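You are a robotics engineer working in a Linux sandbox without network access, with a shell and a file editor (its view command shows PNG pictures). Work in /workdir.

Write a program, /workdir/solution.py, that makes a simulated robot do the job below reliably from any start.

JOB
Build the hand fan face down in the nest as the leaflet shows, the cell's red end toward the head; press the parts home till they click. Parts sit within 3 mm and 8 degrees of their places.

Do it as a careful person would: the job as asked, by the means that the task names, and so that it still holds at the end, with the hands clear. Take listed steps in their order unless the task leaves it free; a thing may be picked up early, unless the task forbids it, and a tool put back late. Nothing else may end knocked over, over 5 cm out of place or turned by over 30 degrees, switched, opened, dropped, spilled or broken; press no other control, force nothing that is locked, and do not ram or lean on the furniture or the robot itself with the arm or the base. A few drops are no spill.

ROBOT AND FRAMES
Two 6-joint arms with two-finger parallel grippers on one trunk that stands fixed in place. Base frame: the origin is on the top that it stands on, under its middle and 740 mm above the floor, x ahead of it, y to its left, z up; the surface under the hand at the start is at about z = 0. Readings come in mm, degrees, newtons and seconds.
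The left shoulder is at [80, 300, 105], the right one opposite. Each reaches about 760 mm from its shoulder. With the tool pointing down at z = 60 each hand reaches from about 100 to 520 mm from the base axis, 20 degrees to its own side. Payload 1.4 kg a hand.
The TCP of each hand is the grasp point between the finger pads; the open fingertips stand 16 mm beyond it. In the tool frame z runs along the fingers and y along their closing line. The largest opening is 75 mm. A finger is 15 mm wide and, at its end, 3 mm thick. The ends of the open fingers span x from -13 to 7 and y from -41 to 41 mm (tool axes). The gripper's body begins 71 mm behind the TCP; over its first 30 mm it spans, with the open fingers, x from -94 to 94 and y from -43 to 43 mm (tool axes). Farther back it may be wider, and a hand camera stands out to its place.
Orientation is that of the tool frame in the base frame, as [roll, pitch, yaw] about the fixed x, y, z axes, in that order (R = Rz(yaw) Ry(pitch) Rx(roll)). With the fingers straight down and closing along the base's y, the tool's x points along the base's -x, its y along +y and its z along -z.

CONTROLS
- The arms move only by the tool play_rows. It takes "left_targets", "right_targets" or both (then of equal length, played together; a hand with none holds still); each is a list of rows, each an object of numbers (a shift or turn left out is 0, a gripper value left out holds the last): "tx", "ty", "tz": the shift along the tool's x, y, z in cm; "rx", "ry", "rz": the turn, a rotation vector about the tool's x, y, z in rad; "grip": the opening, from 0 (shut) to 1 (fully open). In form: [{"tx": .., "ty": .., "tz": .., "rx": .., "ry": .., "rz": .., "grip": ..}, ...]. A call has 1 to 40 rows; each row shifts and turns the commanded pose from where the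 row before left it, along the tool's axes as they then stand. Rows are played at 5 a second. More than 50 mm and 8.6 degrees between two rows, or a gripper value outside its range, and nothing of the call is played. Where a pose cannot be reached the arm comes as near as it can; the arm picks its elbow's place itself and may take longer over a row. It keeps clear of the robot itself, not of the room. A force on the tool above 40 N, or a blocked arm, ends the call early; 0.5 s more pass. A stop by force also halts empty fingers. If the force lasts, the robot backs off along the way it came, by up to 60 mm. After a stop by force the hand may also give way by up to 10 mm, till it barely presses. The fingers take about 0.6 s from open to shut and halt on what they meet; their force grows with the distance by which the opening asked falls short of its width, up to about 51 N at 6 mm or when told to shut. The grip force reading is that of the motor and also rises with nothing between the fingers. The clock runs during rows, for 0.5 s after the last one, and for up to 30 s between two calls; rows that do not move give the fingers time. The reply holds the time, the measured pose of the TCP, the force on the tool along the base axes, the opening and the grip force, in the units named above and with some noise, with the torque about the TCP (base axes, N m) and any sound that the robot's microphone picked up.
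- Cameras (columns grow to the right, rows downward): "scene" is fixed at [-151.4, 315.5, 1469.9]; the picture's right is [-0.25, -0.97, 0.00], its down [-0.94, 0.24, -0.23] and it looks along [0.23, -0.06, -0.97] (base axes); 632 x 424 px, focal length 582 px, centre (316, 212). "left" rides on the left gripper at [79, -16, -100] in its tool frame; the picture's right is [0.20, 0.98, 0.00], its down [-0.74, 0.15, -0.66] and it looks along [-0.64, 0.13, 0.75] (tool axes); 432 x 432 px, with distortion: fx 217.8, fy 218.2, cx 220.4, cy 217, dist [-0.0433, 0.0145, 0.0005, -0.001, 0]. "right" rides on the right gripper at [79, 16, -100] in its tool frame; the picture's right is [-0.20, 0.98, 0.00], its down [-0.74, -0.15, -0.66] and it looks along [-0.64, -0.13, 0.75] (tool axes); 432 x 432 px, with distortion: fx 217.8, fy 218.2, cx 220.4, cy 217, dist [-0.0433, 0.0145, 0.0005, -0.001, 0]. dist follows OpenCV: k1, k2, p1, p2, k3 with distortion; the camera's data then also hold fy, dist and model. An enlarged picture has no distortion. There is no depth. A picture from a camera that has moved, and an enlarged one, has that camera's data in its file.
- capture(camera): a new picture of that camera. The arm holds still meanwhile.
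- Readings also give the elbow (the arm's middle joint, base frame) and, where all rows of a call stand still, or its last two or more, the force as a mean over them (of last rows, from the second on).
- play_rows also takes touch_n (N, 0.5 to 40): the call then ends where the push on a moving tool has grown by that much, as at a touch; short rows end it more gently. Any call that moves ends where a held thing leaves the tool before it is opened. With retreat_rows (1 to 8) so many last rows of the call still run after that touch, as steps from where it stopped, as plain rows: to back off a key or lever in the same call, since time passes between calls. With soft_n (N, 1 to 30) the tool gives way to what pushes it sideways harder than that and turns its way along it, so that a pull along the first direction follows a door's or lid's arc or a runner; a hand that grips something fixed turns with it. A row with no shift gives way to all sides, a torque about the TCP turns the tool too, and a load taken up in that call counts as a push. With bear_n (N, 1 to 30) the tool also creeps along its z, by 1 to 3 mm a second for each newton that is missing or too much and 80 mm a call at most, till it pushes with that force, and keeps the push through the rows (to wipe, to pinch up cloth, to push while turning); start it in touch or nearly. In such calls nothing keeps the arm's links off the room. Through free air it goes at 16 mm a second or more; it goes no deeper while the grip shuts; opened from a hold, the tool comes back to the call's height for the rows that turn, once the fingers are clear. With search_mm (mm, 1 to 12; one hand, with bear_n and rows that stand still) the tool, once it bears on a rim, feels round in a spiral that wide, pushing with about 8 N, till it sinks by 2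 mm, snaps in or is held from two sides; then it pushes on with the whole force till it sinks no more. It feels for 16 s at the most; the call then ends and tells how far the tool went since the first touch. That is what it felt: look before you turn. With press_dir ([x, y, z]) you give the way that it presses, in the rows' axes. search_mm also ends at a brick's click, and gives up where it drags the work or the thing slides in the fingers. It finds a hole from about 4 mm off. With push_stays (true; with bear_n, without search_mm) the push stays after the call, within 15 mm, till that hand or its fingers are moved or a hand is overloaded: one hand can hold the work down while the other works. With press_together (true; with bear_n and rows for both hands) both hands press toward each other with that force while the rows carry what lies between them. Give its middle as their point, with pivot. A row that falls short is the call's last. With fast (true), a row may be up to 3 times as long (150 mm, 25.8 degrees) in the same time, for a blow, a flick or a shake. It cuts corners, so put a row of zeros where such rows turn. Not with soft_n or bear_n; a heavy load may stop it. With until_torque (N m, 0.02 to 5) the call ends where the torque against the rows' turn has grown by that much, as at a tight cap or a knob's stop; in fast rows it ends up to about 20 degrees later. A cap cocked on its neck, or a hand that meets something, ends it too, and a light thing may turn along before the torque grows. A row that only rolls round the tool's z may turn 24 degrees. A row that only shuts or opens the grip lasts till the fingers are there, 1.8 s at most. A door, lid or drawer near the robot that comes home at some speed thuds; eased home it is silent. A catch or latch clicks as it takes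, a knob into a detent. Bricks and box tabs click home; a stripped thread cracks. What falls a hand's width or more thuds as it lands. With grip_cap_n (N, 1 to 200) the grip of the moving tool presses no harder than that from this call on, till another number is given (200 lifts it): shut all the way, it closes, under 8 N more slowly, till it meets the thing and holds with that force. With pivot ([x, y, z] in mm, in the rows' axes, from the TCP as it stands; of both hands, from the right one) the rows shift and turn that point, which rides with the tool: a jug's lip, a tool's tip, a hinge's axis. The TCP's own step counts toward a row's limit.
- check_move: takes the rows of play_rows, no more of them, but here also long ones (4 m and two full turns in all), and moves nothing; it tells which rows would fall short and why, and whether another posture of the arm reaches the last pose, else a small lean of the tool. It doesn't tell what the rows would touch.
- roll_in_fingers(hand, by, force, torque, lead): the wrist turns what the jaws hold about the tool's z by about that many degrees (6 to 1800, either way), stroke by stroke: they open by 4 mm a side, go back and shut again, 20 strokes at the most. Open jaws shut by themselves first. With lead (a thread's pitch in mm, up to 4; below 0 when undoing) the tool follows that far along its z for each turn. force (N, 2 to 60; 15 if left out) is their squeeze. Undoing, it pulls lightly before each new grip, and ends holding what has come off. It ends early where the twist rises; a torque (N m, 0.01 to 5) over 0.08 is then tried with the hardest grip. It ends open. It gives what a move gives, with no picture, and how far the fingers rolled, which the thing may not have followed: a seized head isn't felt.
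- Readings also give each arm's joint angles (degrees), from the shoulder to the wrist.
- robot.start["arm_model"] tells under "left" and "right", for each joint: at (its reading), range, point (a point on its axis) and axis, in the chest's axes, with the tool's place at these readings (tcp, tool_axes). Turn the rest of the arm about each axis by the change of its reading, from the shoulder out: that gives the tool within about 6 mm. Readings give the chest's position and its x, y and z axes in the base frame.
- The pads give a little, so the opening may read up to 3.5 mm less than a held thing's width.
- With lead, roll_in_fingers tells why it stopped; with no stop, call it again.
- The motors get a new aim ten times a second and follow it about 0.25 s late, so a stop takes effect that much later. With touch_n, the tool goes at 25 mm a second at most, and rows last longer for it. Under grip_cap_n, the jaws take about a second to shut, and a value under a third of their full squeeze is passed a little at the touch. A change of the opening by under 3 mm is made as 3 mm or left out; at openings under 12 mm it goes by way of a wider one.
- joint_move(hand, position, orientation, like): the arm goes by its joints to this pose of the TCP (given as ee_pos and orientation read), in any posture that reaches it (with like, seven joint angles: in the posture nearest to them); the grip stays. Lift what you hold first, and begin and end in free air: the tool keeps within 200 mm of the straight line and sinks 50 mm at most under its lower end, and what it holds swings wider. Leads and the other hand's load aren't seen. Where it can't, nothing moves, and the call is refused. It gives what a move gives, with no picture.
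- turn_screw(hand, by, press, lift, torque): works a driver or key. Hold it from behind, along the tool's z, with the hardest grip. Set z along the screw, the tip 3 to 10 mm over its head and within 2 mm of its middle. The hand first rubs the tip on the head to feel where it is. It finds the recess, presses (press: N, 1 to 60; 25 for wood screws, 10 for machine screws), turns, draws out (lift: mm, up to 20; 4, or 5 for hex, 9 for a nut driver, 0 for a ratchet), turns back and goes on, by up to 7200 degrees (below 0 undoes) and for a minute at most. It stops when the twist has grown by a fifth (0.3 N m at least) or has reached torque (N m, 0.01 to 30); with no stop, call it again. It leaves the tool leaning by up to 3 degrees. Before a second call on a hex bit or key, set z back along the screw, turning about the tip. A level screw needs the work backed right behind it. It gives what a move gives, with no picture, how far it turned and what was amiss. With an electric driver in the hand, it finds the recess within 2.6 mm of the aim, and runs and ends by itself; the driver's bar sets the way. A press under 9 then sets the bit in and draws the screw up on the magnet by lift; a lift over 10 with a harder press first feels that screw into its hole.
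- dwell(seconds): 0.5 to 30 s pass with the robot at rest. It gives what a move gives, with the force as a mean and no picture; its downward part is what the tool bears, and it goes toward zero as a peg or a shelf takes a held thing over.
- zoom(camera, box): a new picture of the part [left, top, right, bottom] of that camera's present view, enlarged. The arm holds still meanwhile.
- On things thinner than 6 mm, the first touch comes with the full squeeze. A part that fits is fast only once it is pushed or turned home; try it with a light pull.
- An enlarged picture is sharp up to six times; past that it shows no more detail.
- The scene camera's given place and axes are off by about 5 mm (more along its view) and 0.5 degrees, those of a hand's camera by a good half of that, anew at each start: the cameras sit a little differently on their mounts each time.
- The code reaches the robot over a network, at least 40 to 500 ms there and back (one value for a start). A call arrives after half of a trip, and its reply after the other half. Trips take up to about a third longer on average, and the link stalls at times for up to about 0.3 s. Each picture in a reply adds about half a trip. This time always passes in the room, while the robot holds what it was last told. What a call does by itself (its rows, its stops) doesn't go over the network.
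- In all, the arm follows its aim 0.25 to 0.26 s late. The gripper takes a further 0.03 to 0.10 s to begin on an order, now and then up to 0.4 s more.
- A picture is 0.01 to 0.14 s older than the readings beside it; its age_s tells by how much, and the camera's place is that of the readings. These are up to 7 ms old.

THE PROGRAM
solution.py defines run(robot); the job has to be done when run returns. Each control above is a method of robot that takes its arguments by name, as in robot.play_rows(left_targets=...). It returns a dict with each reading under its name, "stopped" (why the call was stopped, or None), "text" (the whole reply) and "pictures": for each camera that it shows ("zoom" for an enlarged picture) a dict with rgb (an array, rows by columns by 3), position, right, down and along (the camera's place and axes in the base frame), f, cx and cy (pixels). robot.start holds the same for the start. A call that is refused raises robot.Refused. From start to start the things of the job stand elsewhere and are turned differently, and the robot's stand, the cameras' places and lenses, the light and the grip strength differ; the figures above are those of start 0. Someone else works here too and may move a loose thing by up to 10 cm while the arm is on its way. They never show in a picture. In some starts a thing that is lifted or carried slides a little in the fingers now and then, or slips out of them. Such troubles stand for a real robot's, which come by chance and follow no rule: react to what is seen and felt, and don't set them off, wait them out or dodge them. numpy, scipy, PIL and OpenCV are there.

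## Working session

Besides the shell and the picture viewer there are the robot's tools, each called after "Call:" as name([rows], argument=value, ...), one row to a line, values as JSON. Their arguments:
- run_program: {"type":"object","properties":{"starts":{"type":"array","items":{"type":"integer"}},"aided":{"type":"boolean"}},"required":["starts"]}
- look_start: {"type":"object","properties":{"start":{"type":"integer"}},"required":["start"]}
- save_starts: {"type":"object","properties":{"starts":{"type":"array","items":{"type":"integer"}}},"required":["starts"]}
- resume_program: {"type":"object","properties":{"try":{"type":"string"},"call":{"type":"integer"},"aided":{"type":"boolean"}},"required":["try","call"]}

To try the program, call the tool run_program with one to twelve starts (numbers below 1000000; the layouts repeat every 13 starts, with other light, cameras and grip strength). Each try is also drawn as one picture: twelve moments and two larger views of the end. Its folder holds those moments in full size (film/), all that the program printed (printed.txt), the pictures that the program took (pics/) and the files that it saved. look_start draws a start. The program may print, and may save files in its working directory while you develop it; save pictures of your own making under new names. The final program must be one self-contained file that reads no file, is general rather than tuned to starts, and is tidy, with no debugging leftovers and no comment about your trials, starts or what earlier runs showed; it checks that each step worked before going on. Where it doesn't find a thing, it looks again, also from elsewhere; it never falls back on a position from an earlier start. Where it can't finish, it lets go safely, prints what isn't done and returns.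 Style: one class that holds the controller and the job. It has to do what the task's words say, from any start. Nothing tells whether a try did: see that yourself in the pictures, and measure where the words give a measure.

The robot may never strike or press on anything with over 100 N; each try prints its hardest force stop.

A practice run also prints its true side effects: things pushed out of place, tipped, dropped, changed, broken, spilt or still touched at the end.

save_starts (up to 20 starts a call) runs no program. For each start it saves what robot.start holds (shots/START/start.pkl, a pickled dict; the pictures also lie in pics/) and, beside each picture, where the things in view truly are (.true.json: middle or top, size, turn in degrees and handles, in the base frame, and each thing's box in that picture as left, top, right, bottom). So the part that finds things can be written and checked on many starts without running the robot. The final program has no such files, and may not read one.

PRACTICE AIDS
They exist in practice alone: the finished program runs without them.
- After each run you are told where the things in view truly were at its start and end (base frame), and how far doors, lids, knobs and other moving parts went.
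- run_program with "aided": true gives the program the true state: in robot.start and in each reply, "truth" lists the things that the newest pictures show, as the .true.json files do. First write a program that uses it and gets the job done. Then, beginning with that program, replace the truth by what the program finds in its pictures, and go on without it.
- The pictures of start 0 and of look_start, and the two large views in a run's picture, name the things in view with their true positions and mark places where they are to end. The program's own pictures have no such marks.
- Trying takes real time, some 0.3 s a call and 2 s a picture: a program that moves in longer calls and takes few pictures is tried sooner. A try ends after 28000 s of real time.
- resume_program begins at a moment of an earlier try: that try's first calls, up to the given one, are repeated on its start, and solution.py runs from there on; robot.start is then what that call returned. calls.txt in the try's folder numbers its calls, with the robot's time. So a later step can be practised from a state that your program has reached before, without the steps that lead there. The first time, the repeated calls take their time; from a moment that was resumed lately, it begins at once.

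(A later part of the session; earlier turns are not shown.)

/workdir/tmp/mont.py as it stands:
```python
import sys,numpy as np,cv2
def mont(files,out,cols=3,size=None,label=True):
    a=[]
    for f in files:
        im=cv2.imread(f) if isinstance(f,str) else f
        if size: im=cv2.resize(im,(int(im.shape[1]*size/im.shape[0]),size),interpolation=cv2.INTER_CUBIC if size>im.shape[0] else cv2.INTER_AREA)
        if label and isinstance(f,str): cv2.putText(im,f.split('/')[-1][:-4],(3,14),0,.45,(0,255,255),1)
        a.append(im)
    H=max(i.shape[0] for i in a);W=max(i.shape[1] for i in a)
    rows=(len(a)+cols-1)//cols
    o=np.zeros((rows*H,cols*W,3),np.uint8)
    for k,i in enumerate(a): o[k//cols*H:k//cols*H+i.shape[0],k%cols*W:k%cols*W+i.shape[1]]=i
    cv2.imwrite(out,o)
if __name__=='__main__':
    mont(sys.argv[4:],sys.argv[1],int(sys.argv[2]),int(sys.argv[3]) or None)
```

```bash
cd /workdir; cat src/e_job.py
```

```text
# ---------------------------------------------------------------- the job


class FanBuilder:
    """Controller of both arms and the job that they do."""

    def __init__(self, robot):
        self.robot = robot
        self.arms = [self.new_arm(side) for side in ("left", "right")]
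        self.nest_shape, self.nest = solid(nest()), None
        self.nest_sights = []
        self.places = {}
        self.shapes = {}
        self.blocked = np.zeros(MAP_SIZE, bool)
        self.maps = None

    def new_arm(self, side):
        start = self.robot.start
        base = np.add(start["arm_model"][side]["point"][0], start["chest position"])[:2]
        arm = SimpleNamespace(side=side, base=base, outward=np.sign(base[1]), lens=start["pictures"][side], load=None,
                              lead=np.zeros(6), play=np.zeros(6), errors=np.zeros(6), finger_mount=None)
        arm.given_stand = arm.stand = pose([*base, 0])
        self.read(arm, start)
        arm.given_mount = arm.mount = inv(tool_pose(arm.stand, arm.q)) @ camera_pose(arm.lens)
        return arm

    # ------------------------------------------------------------ moving

    def read(self, arm, reply):
        T = pose(reply[arm.side + "_ee_pos"], rot("xyz", reply[arm.side + "_orientation"]))
        arm.q, arm.width = joint_angles(arm.given_stand, T), reply[arm.side + "_grip_width"]
        arm.force = np.array(reply[arm.side + "_wrist_force"])

    def joints(self, arm):
        """True joint angles."""
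        return arm.q + arm.play + arm.errors

    def hand(self, arm):
        """True pose of the tool."""
        return tool_pose(arm.stand, self.joints(arm))

    def command(self, arm, aims, still=0):
        """Plays joint aims (as the motors read them) as rows. The present aim lies arm.lead ahead of the reading."""
        poses = [tool_pose(arm.given_stand, q) for q in (arm.q + arm.lead, *aims)]
        steps = [np.r_[D[:3, 3] / 10, rotvec(D)].tolist() for A, B in zip(poses, poses[1:]) for D in [inv(A) @ B]]
        rows = [dict(zip(("tx", "ty", "tz", "rx", "ry", "rz"), step)) for step in steps] + [{}] * still
        for first in range(0, len(rows), 40):
            reply = self.robot.play_rows(**{arm.side + "_targets": rows[first:first + 40]})
            self.read(arm, reply)
            self.reply = reply
            if reply["stopped"] or "out of reach" in reply["text"]:
                print("STOP", reply["stopped"], reply["text"].split("\n")[:3])
                arm.lead = np.zeros(6)
                return False
        arm.lead = aims[-1] - arm.q
        return True

    def follow(self, arm, path):
        """Moves through true joint angles in free air, each joint led by as much as its friction holds it back."""
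        aims, lead, before = [], np.zeros(6), self.joints(arm)
        for q in path:
            step, before = q - before, q
            lead = np.clip(lead + step * 8, -FRICTION, FRICTION)
            arm.play = np.where(np.abs(step) > 0.02, -BACKLASH * np.sign(step), arm.play)
            aims.append(q - arm.errors - arm.play + lead)
        done = self.command(arm, aims, still=1)
        arm.lead = lead * done
        return done

    def slide(self, arm, T, step=20):
        return self.follow(arm, [joint_angles(arm.stand, P) for P in straight(self.hand(arm), T, step)])

    def settle(self, arm, T, point=(0, 0, 16), within=(0.6, 0.3, 0.3), tries=8):
        """Brings a point of the tool to where it is at T, using only the three joints that move it most finely."""
        fine = [1, 3, 4]
        for _ in range(tries):
            q, now = self.joints(arm), apply(self.hand(arm), point)
            J = jacobian(arm.stand, q, now)[:, fine]
            step = np.linalg.solve(J, apply(T, point) - now)
            step *= np.abs(step) * np.linalg.norm(J, axis=0) > within
            if not step.any():
                return True
            aim = np.zeros(6)
            aim[fine] = 0.85 * step
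            lead = FRICTION * np.sign(aim)
            self.command(arm, [arm.q + aim + lead], still=1)
            arm.lead = lead
        return False

    def grip(self, arm, width):
        self.read(arm, self.robot.play_rows(**{arm.side + "_targets": [{"grip": float(np.clip(width / 75, 0, 1))}]}))

    # ------------------------------------------------------------ keeping clear

    def remap(self):
        """Heights of all that is known, as they are and widened by some margins."""
        heights = np.float32(self.blocked) * TALL
        for centre, radius, top in [((0, 0), 50, TALL)] + [(arm.base, 48, 170) for arm in self.arms]:
            cv2.circle(heights, tuple(int(v) for v in (centre - MAP_CORNER)[::-1]), radius, top, -1)
        if self.nest is not None:
            paint_heights(heights, self.nest_shape, self.nest)
        for name, T in self.places.items():
            paint_heights(heights, self.shapes[name], T)
        self.maps = {0: heights, **{r: cv2.dilate(heights, round_kernel(r)) for r in (1, 3, 6, 12, 20)}}

    def finger_room(self, T, width, margin):
        points = FINGER_POINTS + [0, width / 2, 0]
        return headroom(self.maps[margin], apply(T, np.vstack([points, points * [1, -1, 1]])))

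    def body_room(self, arm, q, T, margin):
        return headroom(self.maps[margin], arm_points(arm.stand, q, T))

    def airy(self, arm, q, margin):
        """Whether the arm and what it holds are clear of everything by the margin."""
        T, gap = tool_pose(arm.stand, q), min(margin, 10)
        if room_in_joints(q) < 1 or min(self.body_room(arm, q, T, margin), self.finger_room(T, arm.width, margin)) < gap:
            return False
        return arm.load is None or headroom(self.maps[margin], apply(T @ arm.load.pose, arm.load.points)) > gap

    def eased(self, arm, T):
        """Joint angles for a pose on the way; where the wrist cannot bend enough, the tool leans outward."""
        return np.minimum(joint_angles(arm.stand, T), [np.inf, np.inf, np.inf, 84, np.inf, np.inf])

    def swing(self, arm, a, b):
        """Joint angles from a (left out) to b, the tool keeping to an even slope."""
        heights = [tool_pose(arm.stand, q)[2, 3] for q in (a, b)]
        for n in range(int(np.abs(b - a).max() / 9) + 1, 200):
            poses = [tool_pose(arm.stand, a + (b - a) * k / n) for k in range(n + 1)]
            for T, z in zip(poses, np.linspace(*heights, n + 1)):
                T[2, 3] = z
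            steps = np.array([offset(A, B) for A, B in zip(poses, poses[1:])])
            if np.linalg.norm(steps[:, :3], axis=1).max() < 32 and np.linalg.norm(steps[:, 3:], axis=1).max() < 0.12:
                return [self.eased(arm, T) for T in poses[1:]]

    def drawn_in(self, arm, T, radius):
        out = T[:2, 3] - arm.base
        return self.eased(arm, pose([*(min(0, radius - np.linalg.norm(out)) * unit(out)), 0]) @ T)

    def route(self, arm, goal, margin):
        """The lowest free way to the goal: up, across (if need be drawn in) and down."""
        ends = [self.hand(arm), goal]
        for height in range(int(min(T[2, 3] for T in ends)), 200, 12):
            above = [raised(T, max(0, height - T[2, 3])) for T in ends]
            a, b = (self.eased(arm, T) for T in above)
            if not (self.airy(arm, a, margin) and self.airy(arm, b, margin)):
                continue
            bearings = [a[0], (a[0] + b[0]) / 2, b[0]]
            detours = [[self.drawn_in(arm, T, radius) for T in above] for radius in (320, 260, 200)]
            detours += [[self.eased(arm, self.post(arm, bearing, radius, height)) for bearing in bearings[part]]
                        for part in (slice(1, 2), slice(3)) for radius in (260, 190)]
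            for between in ([], *detours):
                stops = [a, *between, b]
                across = [q for pair in zip(stops, stops[1:]) for q in self.swing(arm, *pair)]
                if all(self.airy(arm, q, margin) for q in across):
                    up, down = straight(ends[0], above[0], 20), straight(above[1], goal, 20)
                    return [self.eased(arm, T) for T in up] + across + [self.eased(arm, T) for T in down[:-1]] + [
                        joint_angles(arm.stand, goal)]
        return None

    def post(self, arm, bearing, radius, height):
        """The tool pointing down, square to the arm."""
        return pose([*arm.base, height]) @ spin("z", bearing) @ pose([radius, 0, 0]) @ DOWN

    def travel(self, arm, goal):
        path = self.route(arm, goal, 12) or self.route(arm, goal, 3)
        if path is None:
            raise RuntimeError("no free way for the %s arm" % arm.side)
        path = [q for q, before in zip(path, [self.joints(arm)] + path) if np.abs(q - before).max() > 1e-3]
        if path and not self.follow(arm, path):
            raise RuntimeError("the %s arm was stopped on its way" % arm.side)

    def park(self, arm):
        self.travel(arm, self.post(arm, 75 * arm.outward, 200, 130))

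    # ------------------------------------------------------------ looking

    def look(self, arm, point=None, radius=None):
        """An enlarged picture of a ball round the point, or the whole view."""
        lens = arm.lens
        size = lens["rgb"].shape[0]
        centre, half = np.full(2, size / 2), size / 2
        if point is not None:
            X = apply(inv(self.hand(arm) @ arm.mount), point)
            ray = X[:2] / max(X[2], 1)
            half = int(np.clip(lens["f"] * radius / max(X[2], 1) * np.sqrt(1 + ray @ ray), size / 12, size / 2))
            centre = np.clip(ray * lens["f"] + [lens["cx"], lens["cy"]], half, size - half).astype(int)
        picture = self.robot.zoom(camera=arm.side, box=[int(v) for v in (*centre - half, *centre + half)])
        picture = picture["pictures"]["zoom"]
        q = joint_angles(arm.given_stand, camera_pose(picture) @ inv(arm.given_mount))
        arm.lead, arm.q = arm.lead + arm.q - q, q
        view = as_view(picture, self.hand(arm) @ arm.mount)
        view.screens = [(gripper(arm.width, 1.0), self.hand(arm))]
        return view

    def overhead(self, point=None, radius=None):
        """The scene camera's picture of the surroundings of a point, or its whole view."""
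        lens = self.robot.start["pictures"]["scene"]
        size = np.array(lens["rgb"].shape[1::-1])
        centre = half = size / 2
        if point is not None:
            view = as_view(lens, camera_pose(lens))
            half = size * np.clip(radius * pixels_per_mm(view, point) / size[1], 1 / 12, 1 / 2)
            centre = np.clip(project(view, point), half, size - half)
        picture = self.robot.zoom(camera="scene", box=[int(v) for v in (*centre - half, *centre + half)])
        return as_view(picture["pictures"]["zoom"], camera_pose(picture["pictures"]["zoom"]))

    def spot_nest(self, view, look):
        """Searches a wide view for the nest and checks the best guesses in enlarged ones."""
        guesses = []
        for point in grid([120, 320], range(-400, 401, 200), [0]):
            if inside(view, project(view, point)):
                poses = [pose(point) @ spin("z", a) @ pose([0, 60, 0]) for a in range(0, 360, 6)]
                guesses += [fit([(view, self.nest_shape)], T, [9, 9, 5, 1, 1, 5], spreads=(3, 2, 1.2), count=400)
                            for T in search(view, self.nest_shape, poses, 115, 3, keep=2)]
        for T, *_ in sorted(guesses, key=lambda g: -g[1])[:3]:
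            near = look(apply(T, [0, -60, 10]), 140)
            T, met, _ = fit([(near, self.nest_shape)], T, [9, 9, 12, 1, 1, 5], spreads=(8, 6, 4, 2.5, 1.5, 1.2))
            print("nest guess", T[:3, 3], heading(T), met)
            if met > 0.45:
                return pose(ground(near, project(near, T[:3, 3])), rot("z", heading(T)))
        return None

    def measure_mount(self, arm):
        """Finds how the camera sits on the hand from the outlines of the fingers."""
        sights = []
        for width in (10, 70):
            self.grip(arm, width)
            for y in {0} if width < 20 else {-width / 2, width / 2}:
                view = self.look(arm, apply(self.hand(arm), [0, y, 8]), 20)
                view.T, view.screens = arm.mount, []
                shape = solid(fingers(arm.width, sections=FINGER[:4]))
                shape.sharp[:] = False
                sights.append((view, shape))
        fits = [fit(sights, pose(depth * arm.mount[:3, 2]), [6, 4, 6, 0.25, 0.25, 0.25], expected=np.eye(4),
                    spreads=(25, 18, 12, 8, 6, 4, 3, 2)) for depth in (-8, 0, 8)]
        T, met, _ = max(fits, key=lambda f: f[1])
        print("mount", arm.side, offset(np.eye(4), T).round(3), met)
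        arm.mount = arm.finger_mount = inv(T) @ arm.mount

    def viewpoints(self, arm, count):
        """Joint angles, as unlike as may be, from which the hand's camera has the nest in view."""
        random = np.random.default_rng(0)
        corners = apply(self.nest, grid([-50, 50], [-165, 45], [10]))
        bearing = np.degrees(np.arctan2(*(corners.mean(0)[:2] - arm.base)[::-1]))
        found = []
        for b, r, z, *turns in random.uniform((-35, 150, 95, -15, -20, -70), (35, 400, 170, 15, 20, 70), (2500, 6)):
            T = self.post(arm, bearing + b, r, z) @ spin("xyz", turns)
            X = apply(inv(T @ arm.mount), corners)
            rays, q = X[:, :2] / np.maximum(X[:, 2:], 1), joint_angles(arm.stand, T)
            if np.abs(rays).max() < 0.9 and rays[:, 1].max() < 0.45 and X[:, 2].mean() < 420 and room_in_joints(q) > 4 and self.airy(arm, q, 20):
                found.append(q)
        if len(found) < count:
            raise RuntimeError("the %s hand cannot get a view of the nest" % arm.side)
        found = np.array(found)
        marks = np.c_[found[:, 1:3], found[:, 1:4].sum(1), found[:, 4:]] / [30, 40, 20, 15, 50]
        chosen = [np.argmin(np.linalg.norm(marks - marks.mean(0), axis=1))]
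        while len(chosen) < count:
            chosen.append(np.argmax(np.linalg.norm(marks[:, None] - marks[chosen], axis=2).min(1)))
        return found[chosen[:1] + sorted(chosen[1:], key=lambda k: found[k, 5])]

    def calibrate(self, arm):
        """Looks at the nest from several postures to learn the errors of the arm's readings."""
        for q in self.viewpoints(arm, 7):
            self.travel(arm, tool_pose(arm.stand, q))
            if arm.finger_mount is None:
                self.measure_mount(arm)
            known = sum(sight[0] is arm for sight in self.nest_sights)
            view = self.look(arm, apply(self.nest, [0, -60, 10]), 115 if known else 150)
            guesses = search(view, self.nest_shape, [self.nest @ spin("z", a) for a in (-6, -3, 0, 3, 6)],
                             20 if known else 55, 2)
            fits = [fit([(view, self.nest_shape)], T, [20, 20, 20, 4, 4, 4], spreads=(10, 7, 5, 3, 2, 1.5, 1.2))
                    for T in guesses]
            T, met, spread = max(fits, key=lambda f: f[1], default=(None, 0, None))
            if met > 0.4:
                weight = np.linalg.cholesky(np.linalg.inv(4 * spread + spread_of([0.5, 0.5, 0.4, 0.1, 0.1, 0.1]))).T
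                self.nest_sights.append((arm, arm.q + arm.play, inv(view.T) @ T, weight))
                self.solve_errors()
        if sum(sight[0] is arm for sight in self.nest_sights) < 3:
            raise RuntimeError("the %s hand's camera does not recognise the nest" % arm.side)

    def solve_errors(self):
        """Joint errors, camera mounts and the nest's pose that agree best with all sights of the nest."""
        arms = [arm for arm in self.arms if arm.finger_mount is not None]
        sigma = np.r_[0.7, 0.7, 1, 2, 2, 2, 0.7, 0.4, 0.7, np.radians([0.25] * 3), 2, 2, 3, 0.7, 0.7]

        def adopt(x):
            self.nest = pose([x[0], x[1], 0], rot("z", x[2]))
            for arm, values in zip(arms, x[3:].reshape(len(arms), -1) * sigma):
                arm.errors, arm.mount = values[:6], pose(values[6:9], turn(values[9:12])) @ arm.finger_mount
                arm.stand = arm.given_stand @ pose(values[12:15], rot("xy", values[15:]))

        def misses(x):
            adopt(x)
            return np.concatenate([x[3:]] + [
                weight @ offset(self.nest, tool_pose(arm.stand, q + arm.errors) @ arm.mount @ seen)
                for arm, q, seen, weight in self.nest_sights])

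        r = least_squares(misses, np.r_[self.nest[:2, 3], heading(self.nest), np.zeros(len(sigma) * len(arms))],
                          loss="soft_l1", f_scale=2.5)
        adopt(r.x)
        self.solved = r
```

```bash
cd /workdir; cat dev/m.py dev/tools.py; cat tmp/f2.py tmp/f6.py; cat tmp/t4_body.py
```

```text
exec(open('/workdir/dev/tools.py').read())
R9='runs/014_start9/my/';R11='runs/014_start11/my/'
def files(*pats): return [f for p in pats for f in sorted(glob.glob(p+'[0-9].png'))]
def screens_of(v): return [(gripper(float(v.j['w']),1.5),v.j['hand'])] if 'hand' in v.j else []
def gather(sh,groups,sigma=(3,3,1.2,.4,.4,4),radius=9,yaws=(0,),cell=.6):
    data=[]
    for pat,T0 in groups:
        for f in files(pat):
            v=load(f);v.screens=screens_of(v)
            T,q=locate(v,sh,T0,list(sigma),radius,cell,yaws,spreads=(8,6,4,2.5,1.5))
            data.append(dict(v=v,T=T,sigma=list(sigma),q=q))
    return data
def show(build,P,data,out='tmp/a.png',cols=3,size=560):
    sh=solid(build(**P));mont([overlay(d['v'],[(sh,d['T'])],size,count=1800) for d in data],out,cols)
def report(data):
    for d in data: print(d['v'].name[9:],d['T'][:3,3],'%.1f'%heading(d['T']),'%.2f'%d['q'])
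def housing(R=29.5,H=26,ri=27.4,rw=24.7,hl=19.5,hn=16,an=38,rd=17.5,hd=3,hc=1,rc=1,p0=10.2,p1=11.5,p2=7,hp=8,hp2=9.5,pc=.7):
    a=270-an,270+an
    post=prism([(p2,p0),(p0,p0),(p0,p2),(p1,p2),(p1,p1),(p2,p1)][1:]+[(p2,p0)],hd,hp)
    return [lathe([(rw,0),(R-rc,0),(R,hc),(R,H),(ri,H),(ri,hl),(rw,hl)],a[1]-360,a[0],sides=40),
            lathe([(rw,0),(R-rc,0),(R,hc),(R,hn),(rw,hn)],*a,sides=10),disc(rd,0,hd,sides=40),
            *[moved(post,spin('z',k*90)) for k in range(4)]]
def ring(R=29.5,H=11,ri=24.3,rt=27.3,hc=9,hb=0):
    return [lathe([(ri,hb),(R,hb),(R,hc),(rt,H),(ri,H)])]
def clamp(X=12.5,Y=7,H=12,xi=9.7,hi=9.7):
    return [box(-X,X,-Y,Y,hi,H),*mirrored(box(xi,X,-Y,Y,0,hi))]
def cell(R=9,y0=-32.5,y1=31.8,yb=20,c=.8):
    T=pose([0,0,9])@spin('x',-90)
    return [moved(lathe(p,sides=32),T) for p in([(.01,y0),(R-c,y0),(R,y0+c),(R,yb),(.01,yb)],[(.01,yb),(R,yb),(R,y1-c),(R-c,y1),(.01,y1)])]
def motor(R=7.5,hc=2.2,H=13,c=.8,ct=.5,rs=1,Hs=21):
    return [lathe([(.01,0),(R-c,0),(R,c),(R,hc),(.01,hc)],sides=32),lathe([(.01,hc),(R,hc),(R,H-ct),(R-ct,H),(.01,H)],sides=32),disc(rs,H,Hs,sides=20)]
def housing(R=29.5,H=26,rt=28.3,hc=24.5,ri=27.3,rw=24.7,hl=19.5,hl0=17.5,hn=13.5,an=38.5,rd=17.9,hd=3,rb=25,hb=3,p0=10.4,p1=11.8,p2=7,hp=8,hp2=10.5,pc=11.4):
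    a=270-an,270+an
    wall=prism([(p0,hd),(p1,hd),(p1,hp2),(pc,hp2),(p0,hp)],p2,p1,(0,2,1))
    foot=[(ri,hb),(rb,hb),(rb,0),(R,0)]
    return [lathe(foot+[(R,H),(rt,H),(ri,hc),(ri,hl),(rw,hl),(rw,hl0),(ri,hl0)],a[1]-360,a[0],sides=40),
            lathe(foot+[(R,hn),(ri,hn)],*a,sides=10),disc(rd,0,hd,sides=40),
            *[moved(m,spin('z',k*90)) for k in range(4) for m in mirrored(wall)]]
def hold(D,s=(.1,.1,.15,.1,.1,.5)):
    for d in D: d['T0']=d['T'].copy();d['sigma']=list(s)
def sink(X=10,hb=1.8,H=9,ri=7.7,rt=8.4,hc=8.2,ro=9.3,hf=1.8,f0=4.3,df=2.1,t=.4):
    f=[box(-X,-r,y-t,y+t,hb,H) for y in f0+df*np.arange(3) for r in[np.sqrt(max(9.0**2-y*y,1))]]
    return [box(-X,X,-X,X,0,hb),lathe([(ri,hf),(ro,hf),(ro,H),(rt,H),(ri,hc)],sides=32)]+[moved(m,spin('z',90*k)) for a in f for m in mirrored(a) for k in range(4)]
def rotor(rh=8.6,hh=14.5,rt=7.6,H=17,R=19.5,z0=1,z1=11.5,span=66,t=.5,ph=0,sw=0,rb=8.6):
    def blade(a0):
        rings=[]
        for s in np.linspace(0,1,7):
            z=z0+(z1-z0)*s;a=np.radians(a0+ph+span*s)
            rings.append([(r*np.cos(a+np.radians(d)),r*np.sin(a+np.radians(d)),z+e) for r,d,e in((rh-.3,sw,-t),(R,0,-t),(R,0,t),(rh-.3,sw,t))])
        return loft(rings)
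    return [lathe([(.01,0),(rb,0),(rh,hh),(rt,H),(.01,H)],sides=32)]+[blade(72*k) for k in range(5)]
def grille(R=27,ri=24.6,h=3.6,rk=7,hk=12,rt=6.2,H=13):
    return [tube(ri,R,0,h),lathe([(.01,0),(rk,0),(rk,hk),(rt,H),(.01,H)],sides=32)]
def ring(R=29.5,H=11,ri=23.4,rt=27.14,hc=9.1,hb=3,rb=27):
    return [lathe([(ri,0),(rb,0),(rb,hb),(R,hb),(R,hc),(rt,H),(ri,H)])]
def grille(R=27,ri=24.9,h0=1.2,h=4,rk=7,hk=12,rt=6.05,H=13):
    return [tube(ri,R,h0,h),lathe([(.01,h-.5),(rk,h-.5),(rk,hk),(rt,H),(.01,H)],sides=32)]
def sink0(X=10,hb=2,H=9,ri=7.7,rt=8.4,hc=8.1,ro=9.3,hf=2):
    return [box(-X,X,-X,X,0,hb),lathe([(ri,hf),(ro,hf),(ro,H),(rt,H),(ri,hc)],sides=32)]
def board0(X=13,Y=11,h=1.6,c=5.5,H=10,cx=0,cy=0):
    return [box(-X,X,-Y,Y,0,h),box(cx-c,cx+c,cy-c,cy+c,h,H)]
def loop(X=13.9,r=1.5,y1=16.5,yc=-1,Y=14,z=2,py=14.5,px=8.5,pr=1.1,pz=2):
    a=np.linspace(np.pi,2*np.pi,21)
    path=[(-X,y1,z),(-X,yc+.01,z)]+[(X*np.cos(t),yc+Y*np.sin(t),z) for t in a[1:-1]]+[(X,yc+.01,z),(X,y1,z)]
    return [wire(path,r),*mirrored(wire([(px,py,pz),(X-r,py,pz)],pr))]
def ring(R=29.5,H=11,ri=25,rt=27.5,hc=9.2,hb=3,rb=27):
    return [lathe([(ri,0),(rb,0),(rb,hb),(R,hb),(R,hc),(rt,H),(ri,H)])]
def sink(X=10,hb=2.2,H=9,ri=7.85,rt=8.6,hc=7.95,ro=9.6,hf=2.5,t=.4):
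    f=[moved(m,spin('z',90*k)) for y,r in((4,8.6),(6,7.4),(8,5.2)) for m in mirrored(box(r,X,y-t,y+t,H-.05,H)) for k in range(4)]
    return [box(-X,X,-X,X,0,hb),lathe([(ri,hf),(rt,hf),(ro,H-.05),(ro,H),(rt,H),(ri,hc)],sides=32)]+f,[tube(8,9.55,hb,H-.1,sides=16)]
def board(X=13,Y=11,h=1.1,c=5.9,H=9.7,r0=8.2,r1=12.6,ry=4,rh=4.5,c0=7.4,c1=12.6,cy=4.4,ch=4.3,k0=-5,k1=3,l0=7.3,l1=10.3,kh=2.3):
    return [box(-X,X,-Y,Y,0,h),box(-c,c,-c,c,h,H),box(-r1,-r0,-ry,ry,h,rh),box(c0,c1,-cy,cy,h,ch),box(k0,k1,l0,l1,h,kh)]
def pallet(X=75,Y=28,h=5):
    return [box(-X,X,-Y,Y,0,h)]
def rotor(rh=8.5,hh=14.5,rt=8,H=16.5,R=19.4,z0=1.9,z1=12.6,span=67.5,t=.35,ph=0,sw=-1.5,rb=8.7,zb=0.3):
    def blade(a0):
        rings=[]
        for s in np.linspace(0,1,7):
            z=z0+(z1-z0)*s;a=np.radians(a0+ph+span*s)
            rings.append([(r*np.cos(a+np.radians(d)),r*np.sin(a+np.radians(d)),z+e) for r,d,e in((8.3,sw,-t),(12.5,sw/2,-t),(R,0,-t),(R,0,t),(12.5,sw/2,t),(8.3,sw,t))])
        return loft(rings)
    return [lathe([(.01,zb),(rb,zb),(rh,hh),(rt,H),(.01,H)],sides=32)]+[blade(72*k) for k in range(5)]
def ring(R=29.5,H=11,ri=24.6,hi=9,rt=27.3,hc=8.9,hb=2.5,rb=27,h0=1):
    return [lathe([(ri,h0),(rb,h0),(rb,hb),(R,hb),(R,hc),(rt,H),(ri,hi)])]
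def ring(R=29.5,H=11,ri=24.3,hi=8.4,rt=26.3,ro=28.2,hc=9.7,hb=3.6,rb=26,h0=0.2):
    return [lathe([(ri,h0),(rb,h0),(rb,hb),(R,hb),(R,hc),(ro,H),(rt,H),(ri,hi)])]
def frame0(R=27,ri=23,z0=9,H=17,X=17,xi=15,h=13,y0=-130,hb=3):
    return [tube(ri,R,z0,H),*mirrored(box(xi,X,y0,-22,hb,h))]
def frame(R=27,Rt=26.2,hR=14,ri=23.1,z0=9,H=17,an=13,hn=12,X=17.1,xi=15.4,h=13,y0=-130.4,hb=4.5,xb=12.5,hf=2,px=13.2,py0=-53,py1=-27.8,ph=8.6,
          bx=9,by0=-29.6,by1=-28.4,bh=11.5,cx=3,cy=-53.6,ch=16,c0=6,rx0=9.6,rx1=14.5,ry0=-113,ry1=-59,rh=9,k0=-77.3,k1=-94.3,kt=.6,kh=12,
          tx=14.2,t0=-58,t1=-103,tl=4,th=16,wy=-121.2,sx=10,s0=-122.4,s1=-125.2,s2=-127.7,sh=12.6,sf=9.5,eh=9,ex=11.5,dy=-120.1,mx=4,my=-62.5,mt=1.1):
    prof=[(ri,z0),(R,z0),(R,hR),(Rt,H),(ri,H)]
    return [lathe(prof,an-90,270-an,sides=44),tube(ri,R,z0,hn,first=270-an,last=270+an,sides=4),
        *mirrored(prism([(xi,hb),(X,hb),(X,h),(xi,h)],y0,-21.5,(0,2,1))),box(-px,px,py0,py1,hf,ph),box(-bx,bx,by0,by1,ph,bh),
        box(-cx,cx,cy-.3,cy+.3,c0,ch),box(-cx,cx,dy-.3,dy+.3,c0,ch),*mirrored(box(rx0,rx1,ry0,ry1,hf,rh)),
        *[m for k in(k0,k1) for m in mirrored(box(rx0,rx1,k-kt,k+kt,rh,kh))],*[m for t in(t0,t1) for m in mirrored(box(tx,xi,t-tl,t+tl,rh,th))],
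        box(-xi,xi,wy-.6,wy+.6,hf,h),box(-sx,sx,s1,s0,sf,sh),box(-sx,sx,y0,s2,sf,sh),box(-mx,mx,my-mt,my+mt,hf,hf+.1),box(-mt,mt,my-mx,my+mx,hf,hf+.1)],[
        prism([(-xb,0),(xb,0),(X-.1,hb),(xi,hb),(xb,hf),(-xb,hf),(-xi,hb),(-X+.1,hb)][i:]+[(-xb,0),(xb,0),(X-.1,hb),(xi,hb),(xb,hf),(-xb,hf),(-xi,hb),(-X+.1,hb)][:i],y0,-25,(0,2,1)) for i in()]+[box(-xi,xi,y0+.1,-25,1,hf-.01),box(-sx+.1,sx-.1,y0+.1,s0,hf,sf)]
def shell(R=29.5,H=32,rt=28.2,hc=30.5,ri=27.3,hl=25,rw=24.5,y0=-130.4,X0=17.1,h0=5,X1=15,h1=8,X2=13,h2=10,X3=11,h3=12,y1=-130.4,cx=31,cy=3,c0=-12,c1=8):
    side=[(X0,0),(X0,h0),(X1,h0),(X1,h1),(X2,h1),(X2,h2),(X3,h2),(X3,h3)]
    return [lathe([(rw,0),(R,0),(R,H),(rt,H),(ri,hc),(ri,hl),(rw,hl)]),*[box(-x,x,y,-24,a,b) for x,y,a,b in((X0,y0,0,h0),(X1,y0,h0,h1),(X2,y0,h1,h2),(X3,y1,h2,h3))],*mirrored(box(R,cx,-cy,cy,c0,c1))]
import json,glob,sys,pickle,inspect,os,time
for _f in sorted(glob.glob('/workdir/src/[a-d]_*.py')): exec(open(_f).read())
sys.path.insert(0,'/workdir/tmp')
from mont import mont
np.set_printoptions(precision=2,suppress=True,linewidth=170)
def load(path):
    path=path.removesuffix('.png');j=json.load(open(path+'.json'))
    j={k:np.array(v) if isinstance(v,list) and k!='truth' else v for k,v in j.items()}
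    j['rgb']=cv2.imread(path+'.png')[...,::-1].copy();v=as_view(j,j['cam'] if 'cam' in j else camera_pose(j));v.j=j;v.name=path;return v
def truth(s):
    j=json.load(open(f'/workdir/shots/{s%13}/pics/000_scene.true.json'));return {t['name']:t for t in j['things']}
def overlay(v,items,zoom=2,crop=True,count=1500,screens=(),pad=12):
    uvs=[]
    for sh,T in items:
        e,s=visible(v,sh,T,[i for i in items if i[0] is not sh]+list(screens),count); uvs.append(project(v,apply(T,on_edges(sh,e,s)[0])))
    uv=np.vstack(uvs);lo=np.zeros(2);hi=v.size
    if crop and len(uv): lo=np.maximum(uv.min(0)-pad,0).astype(int);hi=np.minimum(uv.max(0)+pad,v.size).astype(int)
    lo=np.int32(lo);im=v.rgb[lo[1]:hi[1],lo[0]:hi[0],::-1]
    if zoom>20: zoom=zoom/max(im.shape[:2])
    im=cv2.resize(im,None,fx=zoom,fy=zoom,interpolation=cv2.INTER_CUBIC)
    for k,uv in enumerate(uvs):
        for p in (uv-lo+.5)*zoom-.5: cv2.circle(im,tuple(np.int32(p*16)),14,[(0,0,255),(0,255,255),(255,0,255),(255,255,0)][k%4],-1,cv2.LINE_AA,4)
    return im
def rectify(v,T,x0,x1,y0,y1,px=10,grid=5):
    X,Y=np.meshgrid(np.arange(x0,x1,1/px),np.arange(y1,y0,-1/px))
    uv=project(v,apply(T,np.stack([X,Y,0*X],-1))).astype(np.float32)
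    im=cv2.remap(v.rgb,uv[...,0],uv[...,1],cv2.INTER_CUBIC)[...,::-1].copy();g=im.copy()
    for x in range(int(np.ceil(x0/grid))*grid,int(x1)+1,grid):
        u=int(round((x-x0)*px));cv2.line(g,(u,0),(u,9999),(0,255,255),1);cv2.putText(im,str(x),(u+1,10),0,.35,(0,0,255),1)
    for y in range(int(np.ceil(y0/grid))*grid,int(y1)+1,grid):
        u=int(round((y1-y)*px));cv2.line(g,(0,u),(9999,u),(0,255,255),1);cv2.putText(im,str(y),(0,u-2),0,.35,(0,0,255),1)
    return cv2.addWeighted(im,.75,g,.25,0)
def truepose(t,z=None):
    return pose(np.array(t['centre'])*[1,1,0]+[0,0,t['foot_top_z'][0] if z is None else z],rot('z',t['yaw']))
_solid=solid
def solid(m,plain=()): return _solid(*m) if isinstance(m,tuple) else _solid(m,plain)
def defaults(f): return {k:float(p.default) for k,p in inspect.signature(f).parameters.items()}
def bundle(build,P,data,free,spreads=(3,2,1.5,1.2,1.2),psig=1.0,count=1500):
    """data: list of dict(v,T,sigma,screens,T0); joint fit of params and poses"""
    P=dict(P);P0=dict(P);n=len(free)
    for d in data:d.setdefault('T0',d['T'].copy())
    for spread in spreads:
        sh=solid(build(**P));dV=[(solid(build(**(P|{k:P[k]+.01}))).V-sh.V)/.01 for k in free]
        H=np.eye(n)/psig**2;b=np.array([P0[k]-P[k] for k in free])/psig**2;back=[]
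        for d in data:
            v=d['v'];d['T'],d['q'],_=fit([(v,sh)],d['T'],d['sigma'],d.get('screens',()),(spread,),d['T0'],count);T=d['T']
            e,s=visible(v,sh,T,d.get('screens',()),count)
            if len(e)<10:continue
            X,al=on_edges(sh,e,s);X=apply(T,X);uv,nm=lines(v,X,al@T[:3,:3].T);off,w=match(v,uv,nm,spread);w=w/(spread**2+2*off**2)
            J=slopes(v,X,nm,T[:3,3]);E=sh.edges[e]
            K=np.stack([((D[E[:,0]]*(1-s[:,None])+D[E[:,1]]*s[:,None])@T[:3,:3].T*J[:,:3]).sum(1) for D in dV],1)
            firm=np.linalg.inv(spread_of(d['sigma']))
            A=firm+J.T@(J*w[:,None]);a=J.T@(off*w)+firm@offset(T,d['T0']);B=J.T@(K*w[:,None])
            H+=K.T@(K*w[:,None])-B.T@np.linalg.solve(A,B);b+=K.T@(off*w)-B.T@np.linalg.solve(A,a);back.append((d,A,a,B))
        st=np.linalg.solve(H,b)
        for k,x in zip(free,st):P[k]+=x
        for d,A,a,B in back: d['T']=nudged(d['T'],np.linalg.solve(A,a-B@st))
    sd=np.sqrt(np.diag(np.linalg.inv(H)))
    print(' '.join(f'{k}={P[k]:.2f}'+(f'(±{s:.2f})' if s>.08 else '')+',' for k,s in zip(free,sd)));print('q',np.array([d['q'] for d in data]))
    return P
def locate(v,sh,T,sigma,radius,cell=.7,yaws=(0,),screens=(),keep=4,spreads=(6,4,2.5,1.5,1.2)):
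    c=search(v,sh,[pose(T[:3,3],rot('z',a)@T[:3,:3]) for a in yaws],radius,cell,screens,keep)
    if not c: return T,0
    return max((fit([(v,sh)],C,sigma,screens,spreads)[:2] for C in c),key=lambda r:r[1])
exec(open('dev/m.py').read())
t9,t11=truth(9),truth(11);out=[]
def go(build,name,key,fix,groups=None,yaws=(0,),P=None,n=3,**kw):
    P=defaults(build)|(P or {})
    groups=groups or [(R+key,truepose(t[name])) for R,t in((R9,t9),(R11,t11)) if name in t and files(R+key)]
    D=gather(solid(build(**P)),groups,yaws=yaws,**kw);D=[d for d in D if d['q']>.2]
    P=bundle(build,P,D,[k for k in P if k not in fix],(5,4,3,2,1.5,1.2,1.2),psig=1.);print(key,'z',np.array([d['T'][2,3] for d in D]))
    sh=solid(build(**P));out.extend(overlay(d['v'],[(sh,d['T'])],420,count=900) for d in D[:n]);return D
if __name__=='__main__':
    go(sink,'copper heat sink','sink',['X'],n=4)
    go(ring,'trim ring','ring',['R','hb'],n=2)
    go(clamp,'cell clamp','clamp',[],n=2)
    go(cell,'banded cell','cell',[],n=2)
    go(grille,'round grille','grille',[],n=2)
    m=t9['small motor'];T=pose([*m['centre'][:2],7.5])@spin('z',m['yaw'])
    D=go(motor,'','motor',[],[(R9+'motor',T@spin('x',90)@pose([0,0,-10.5]))],yaws=range(0,360,15),n=4)
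    for d in D:print(d['T'][:3,2],d['T'][:3,3],d['q'])
    mont(out,'tmp/a.png',4)
exec(open('dev/m.py').read())
t=truth(4)['open back shell'];print(t,truth(11)['open back shell'])
sh=solid(shell());out=[];D=[]
T0=truepose(t,0)@pose([0,50,13])@spin('x',6)
for f in files('runs/008_start4/my/shell'):
    v=load(f);T,q=locate(v,sh,T0,[10,10,8,3,3,4],40,1.5,(-8,-4,0,4,8),keep=8,spreads=(10,8,6,4,2.5,1.5));print(q,T[:3,3]);D.append(dict(v=v,T=T,sigma=[10,10,8,3,3,4]))
    out.append(overlay(v,[(sh,T)],840,count=1500))
v=load(R11+'shellb0');T,q=locate(v,sh,truepose(truth(11)['open back shell'],0)@pose([0,50,13])@spin('x',6),[4,4,3,1,1,3],12,1,(-3,0,3));out.append(overlay(v,[(sh,T)],840,count=3000));D.append(dict(v=v,T=T,sigma=[4,4,3,1,1,3]))
mont(out,'tmp/a.png',2)
SHORT={'front housing':'housing','ceramic cooler tile':'tile','round grille':'grille','copper heat sink':'sink','small motor':'motor','small rotor':'rotor','bare frame':'frame','driver board':'board','banded cell':'cell','cell clamp':'clamp','wire loop':'loop','open back shell':'shell','trim ring':'ring','parts pallet':'pallet'}
def run(robot):
    J=FanBuilder(robot);J.remap();t0=time.time()
    for A in J.arms:
        J.slide(A,J.post(A,0,200,130),30);J.park(A)
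    v=J.overhead();save('scene',v)
    J.nest=J.spot_nest(v,J.overhead);N0=J.nest
    far=apply(J.nest,grid([-50,50],[-165,45],[0]))[:,0].max()+40
    J.blocked[int(far-MAP_CORNER[0]):]=True;J.remap()
    for A in sorted(J.arms,key=lambda A:np.linalg.norm(A.base-J.nest[:2,3])):
        J.calibrate(A);J.park(A)
        print(A.side,'errors',A.errors,'mount',offset(A.finger_mount,A.mount)*[1,1,1,57,57,57],'stand',offset(A.given_stand,A.stand)*[1,1,1,57,57,57],'nest',J.nest[:2,3],heading(J.nest))
    print('resid',J.solved.fun[34:].reshape(-1,6).std(0),'t',time.time()-t0)
    pickle.dump(dict(sights=[(a.side,q,T,w) for a,q,T,w in J.nest_sights],arms={a.side:(a.stand,a.errors,a.mount,a.finger_mount,a.given_mount) for a in J.arms},nest=J.nest,N0=N0),open('cal.pk','wb'))
    for A in J.arms:
        for k,b in enumerate(range(100,-120,-30)):
            try:J.travel(A,J.post(A,b*A.outward,170,150));save(f'sweep_{A.side}{k}',J.look(A),hand=J.hand(A),w=A.width)
            except RuntimeError as e:print(e,b)
        J.park(A)
    tr=truth();J.blocked[:]=False
    J.blocked[int(440-MAP_CORNER[0]):]=True
    for n,t in tr.items():
        if n in SHORT:
            J.places[n]=pose([*t['centre'][:2],0],rot('z',t['yaw']));a,b=np.array(t['size'][:2])/2;J.shapes[n]=solid([box(-a,a,-b,b,0,t['foot_top_z'][1])])
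    J.remap();rng=np.random.default_rng(0)
    targets=[]
    for n,t in tr.items():
        if n not in SHORT: continue
        k=SHORT[n];T=J.places[n]@pose([0,0,t['centre'][2]])
        if k=='shell': targets+=[(k+'a',apply(T,[0,50,8]),50,6),(k+'b',apply(T,[0,-45,-8]),50,4),(k+'c',apply(T,[0,0,0]),95,3)]
        elif k=='pallet': targets+=[(k,T[:3,3],85,4),('tile',apply(T,[-50,0,8]),22,3),('loop',apply(T,[50,0,8]),27,3)]
    for A in J.arms:
        for k,P,rad,cnt in sorted(targets,key=lambda t:np.arctan2(*(t[1][:2]-A.base)[::-1])):
            if min(J.arms,key=lambda B:np.linalg.norm(B.base-P[:2])) is not A: continue
            C=[];bearing=np.degrees(np.arctan2(*(P[:2]-A.base)[::-1]))
            for i in range(4000):
                R=spin('z',bearing)@DOWN@spin('xy',rng.uniform(-32,32,2))@spin('z',rng.uniform(-105,105))
                ray=unit(np.r_[rng.uniform(-.45,.45),rng.uniform(-.5,.05),1]);T=R.copy();T[:3,3]=P-apply(R@A.mount,ray*max(145,rad*2.4))
                q=joint_angles(A.stand,T)
                if T[2,3]>50 and room_in_joints(q)>4 and J.airy(A,q,20) and np.linalg.norm(T[:2,3]-A.base)>190: C.append((T,unit((T@A.mount)[:3,3]-P)))
            if not C: print('no view',k);continue
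            D=np.array([c[1] for c in C]);ch=[D[:,2].argmax()]
            while len(ch)<cnt: ch.append(np.linalg.norm(D[:,None]-D[ch],axis=2).min(1).argmax())
            for i,c in enumerate(ch):
                try: J.travel(A,C[c][0])
                except RuntimeError as e: print(k,e);continue
                save(f'{k}{i}',J.look(A,P,rad),hand=J.hand(A),w=A.width,q=A.q,side=A.side)
        J.park(A)
    A=min(J.arms,key=lambda A:np.linalg.norm(A.base-J.nest[:2,3]));out=[];cmd=J.command;cnt=[0]
    def counted(*a,**k): cnt[0]+=1;return cmd(*a,**k)
    J.command=counted
    for i in range(10):
        G=J.nest@pose([*rng.uniform(-9,9,2),70])@spin('z',90+rng.uniform(-60,60))@DOWN
        J.travel(A,raised(G,15));J.slide(A,G,5);e=offset(G,J.hand(A))[:3];cnt[0]=0
        ok=J.settle(A,G,(0,0,0));n=cnt[0];e2=offset(G,J.hand(A))[:3];q=J.joints(A);q[1]+=1.2;J.follow(A,[q])
        out.append(np.r_[e,n,e2,offset(tool_pose(A.stand,q),J.hand(A))[:3]])
    print(np.array(out));J.park(A)
    print('t',time.time()-t0)
```

View /workdir/start0/pics/000_scene.png

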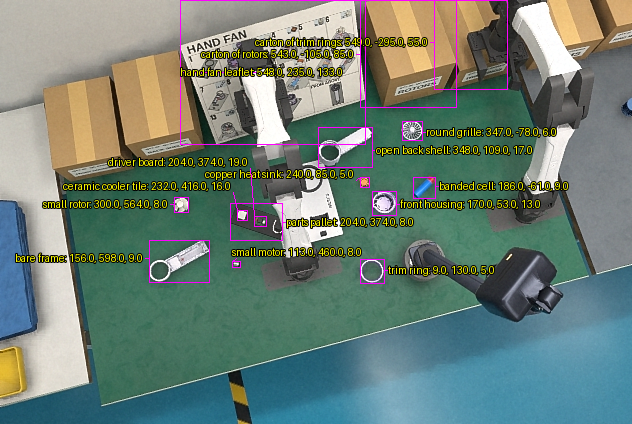

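```bash
cd /workdir; ls runs/016_start8/my; python3 tmp/mont.py tmp/a.png 3 560 runs/016_start8/my/shella[0-5].png runs/016_start8/my/shellc[0-2].png
```

```text
loop0.json
loop0.png
loop1.json
loop1.png
loop2.json
loop2.png
pallet0.json
pallet0.png
pallet1.json
pallet1.png
pallet2.json
pallet2.png
pallet3.json
pallet3.png
scene.json
scene.png
shella0.json
shella0.png
shella1.json
shella1.png
shella2.json
shella2.png
shella3.json
shella3.png
shella4.json
shella4.png
shella5.json
shella5.png
shellc0.json
shellc0.png
shellc1.json
shellc1.png
shellc2.json
shellc2.png
sweep_left0.json
sweep_left0.png
sweep_left1.json
sweep_left1.png
sweep_left2.json
sweep_left2.png
sweep_left3.json
sweep_left3.png
sweep_left4.json
sweep_left4.png
sweep_left5.json
sweep_left5.png
sweep_right0.json
sweep_right0.png
sweep_right1.json
sweep_right1.png
sweep_right2.json
sweep_right2.png
sweep_right3.json
sweep_right3.png
sweep_right4.json
sweep_right4.png
sweep_right5.json
sweep_right5.png
tile0.json
tile0.png
tile1.json
tile1.png
tile2.json
tile2.png
```

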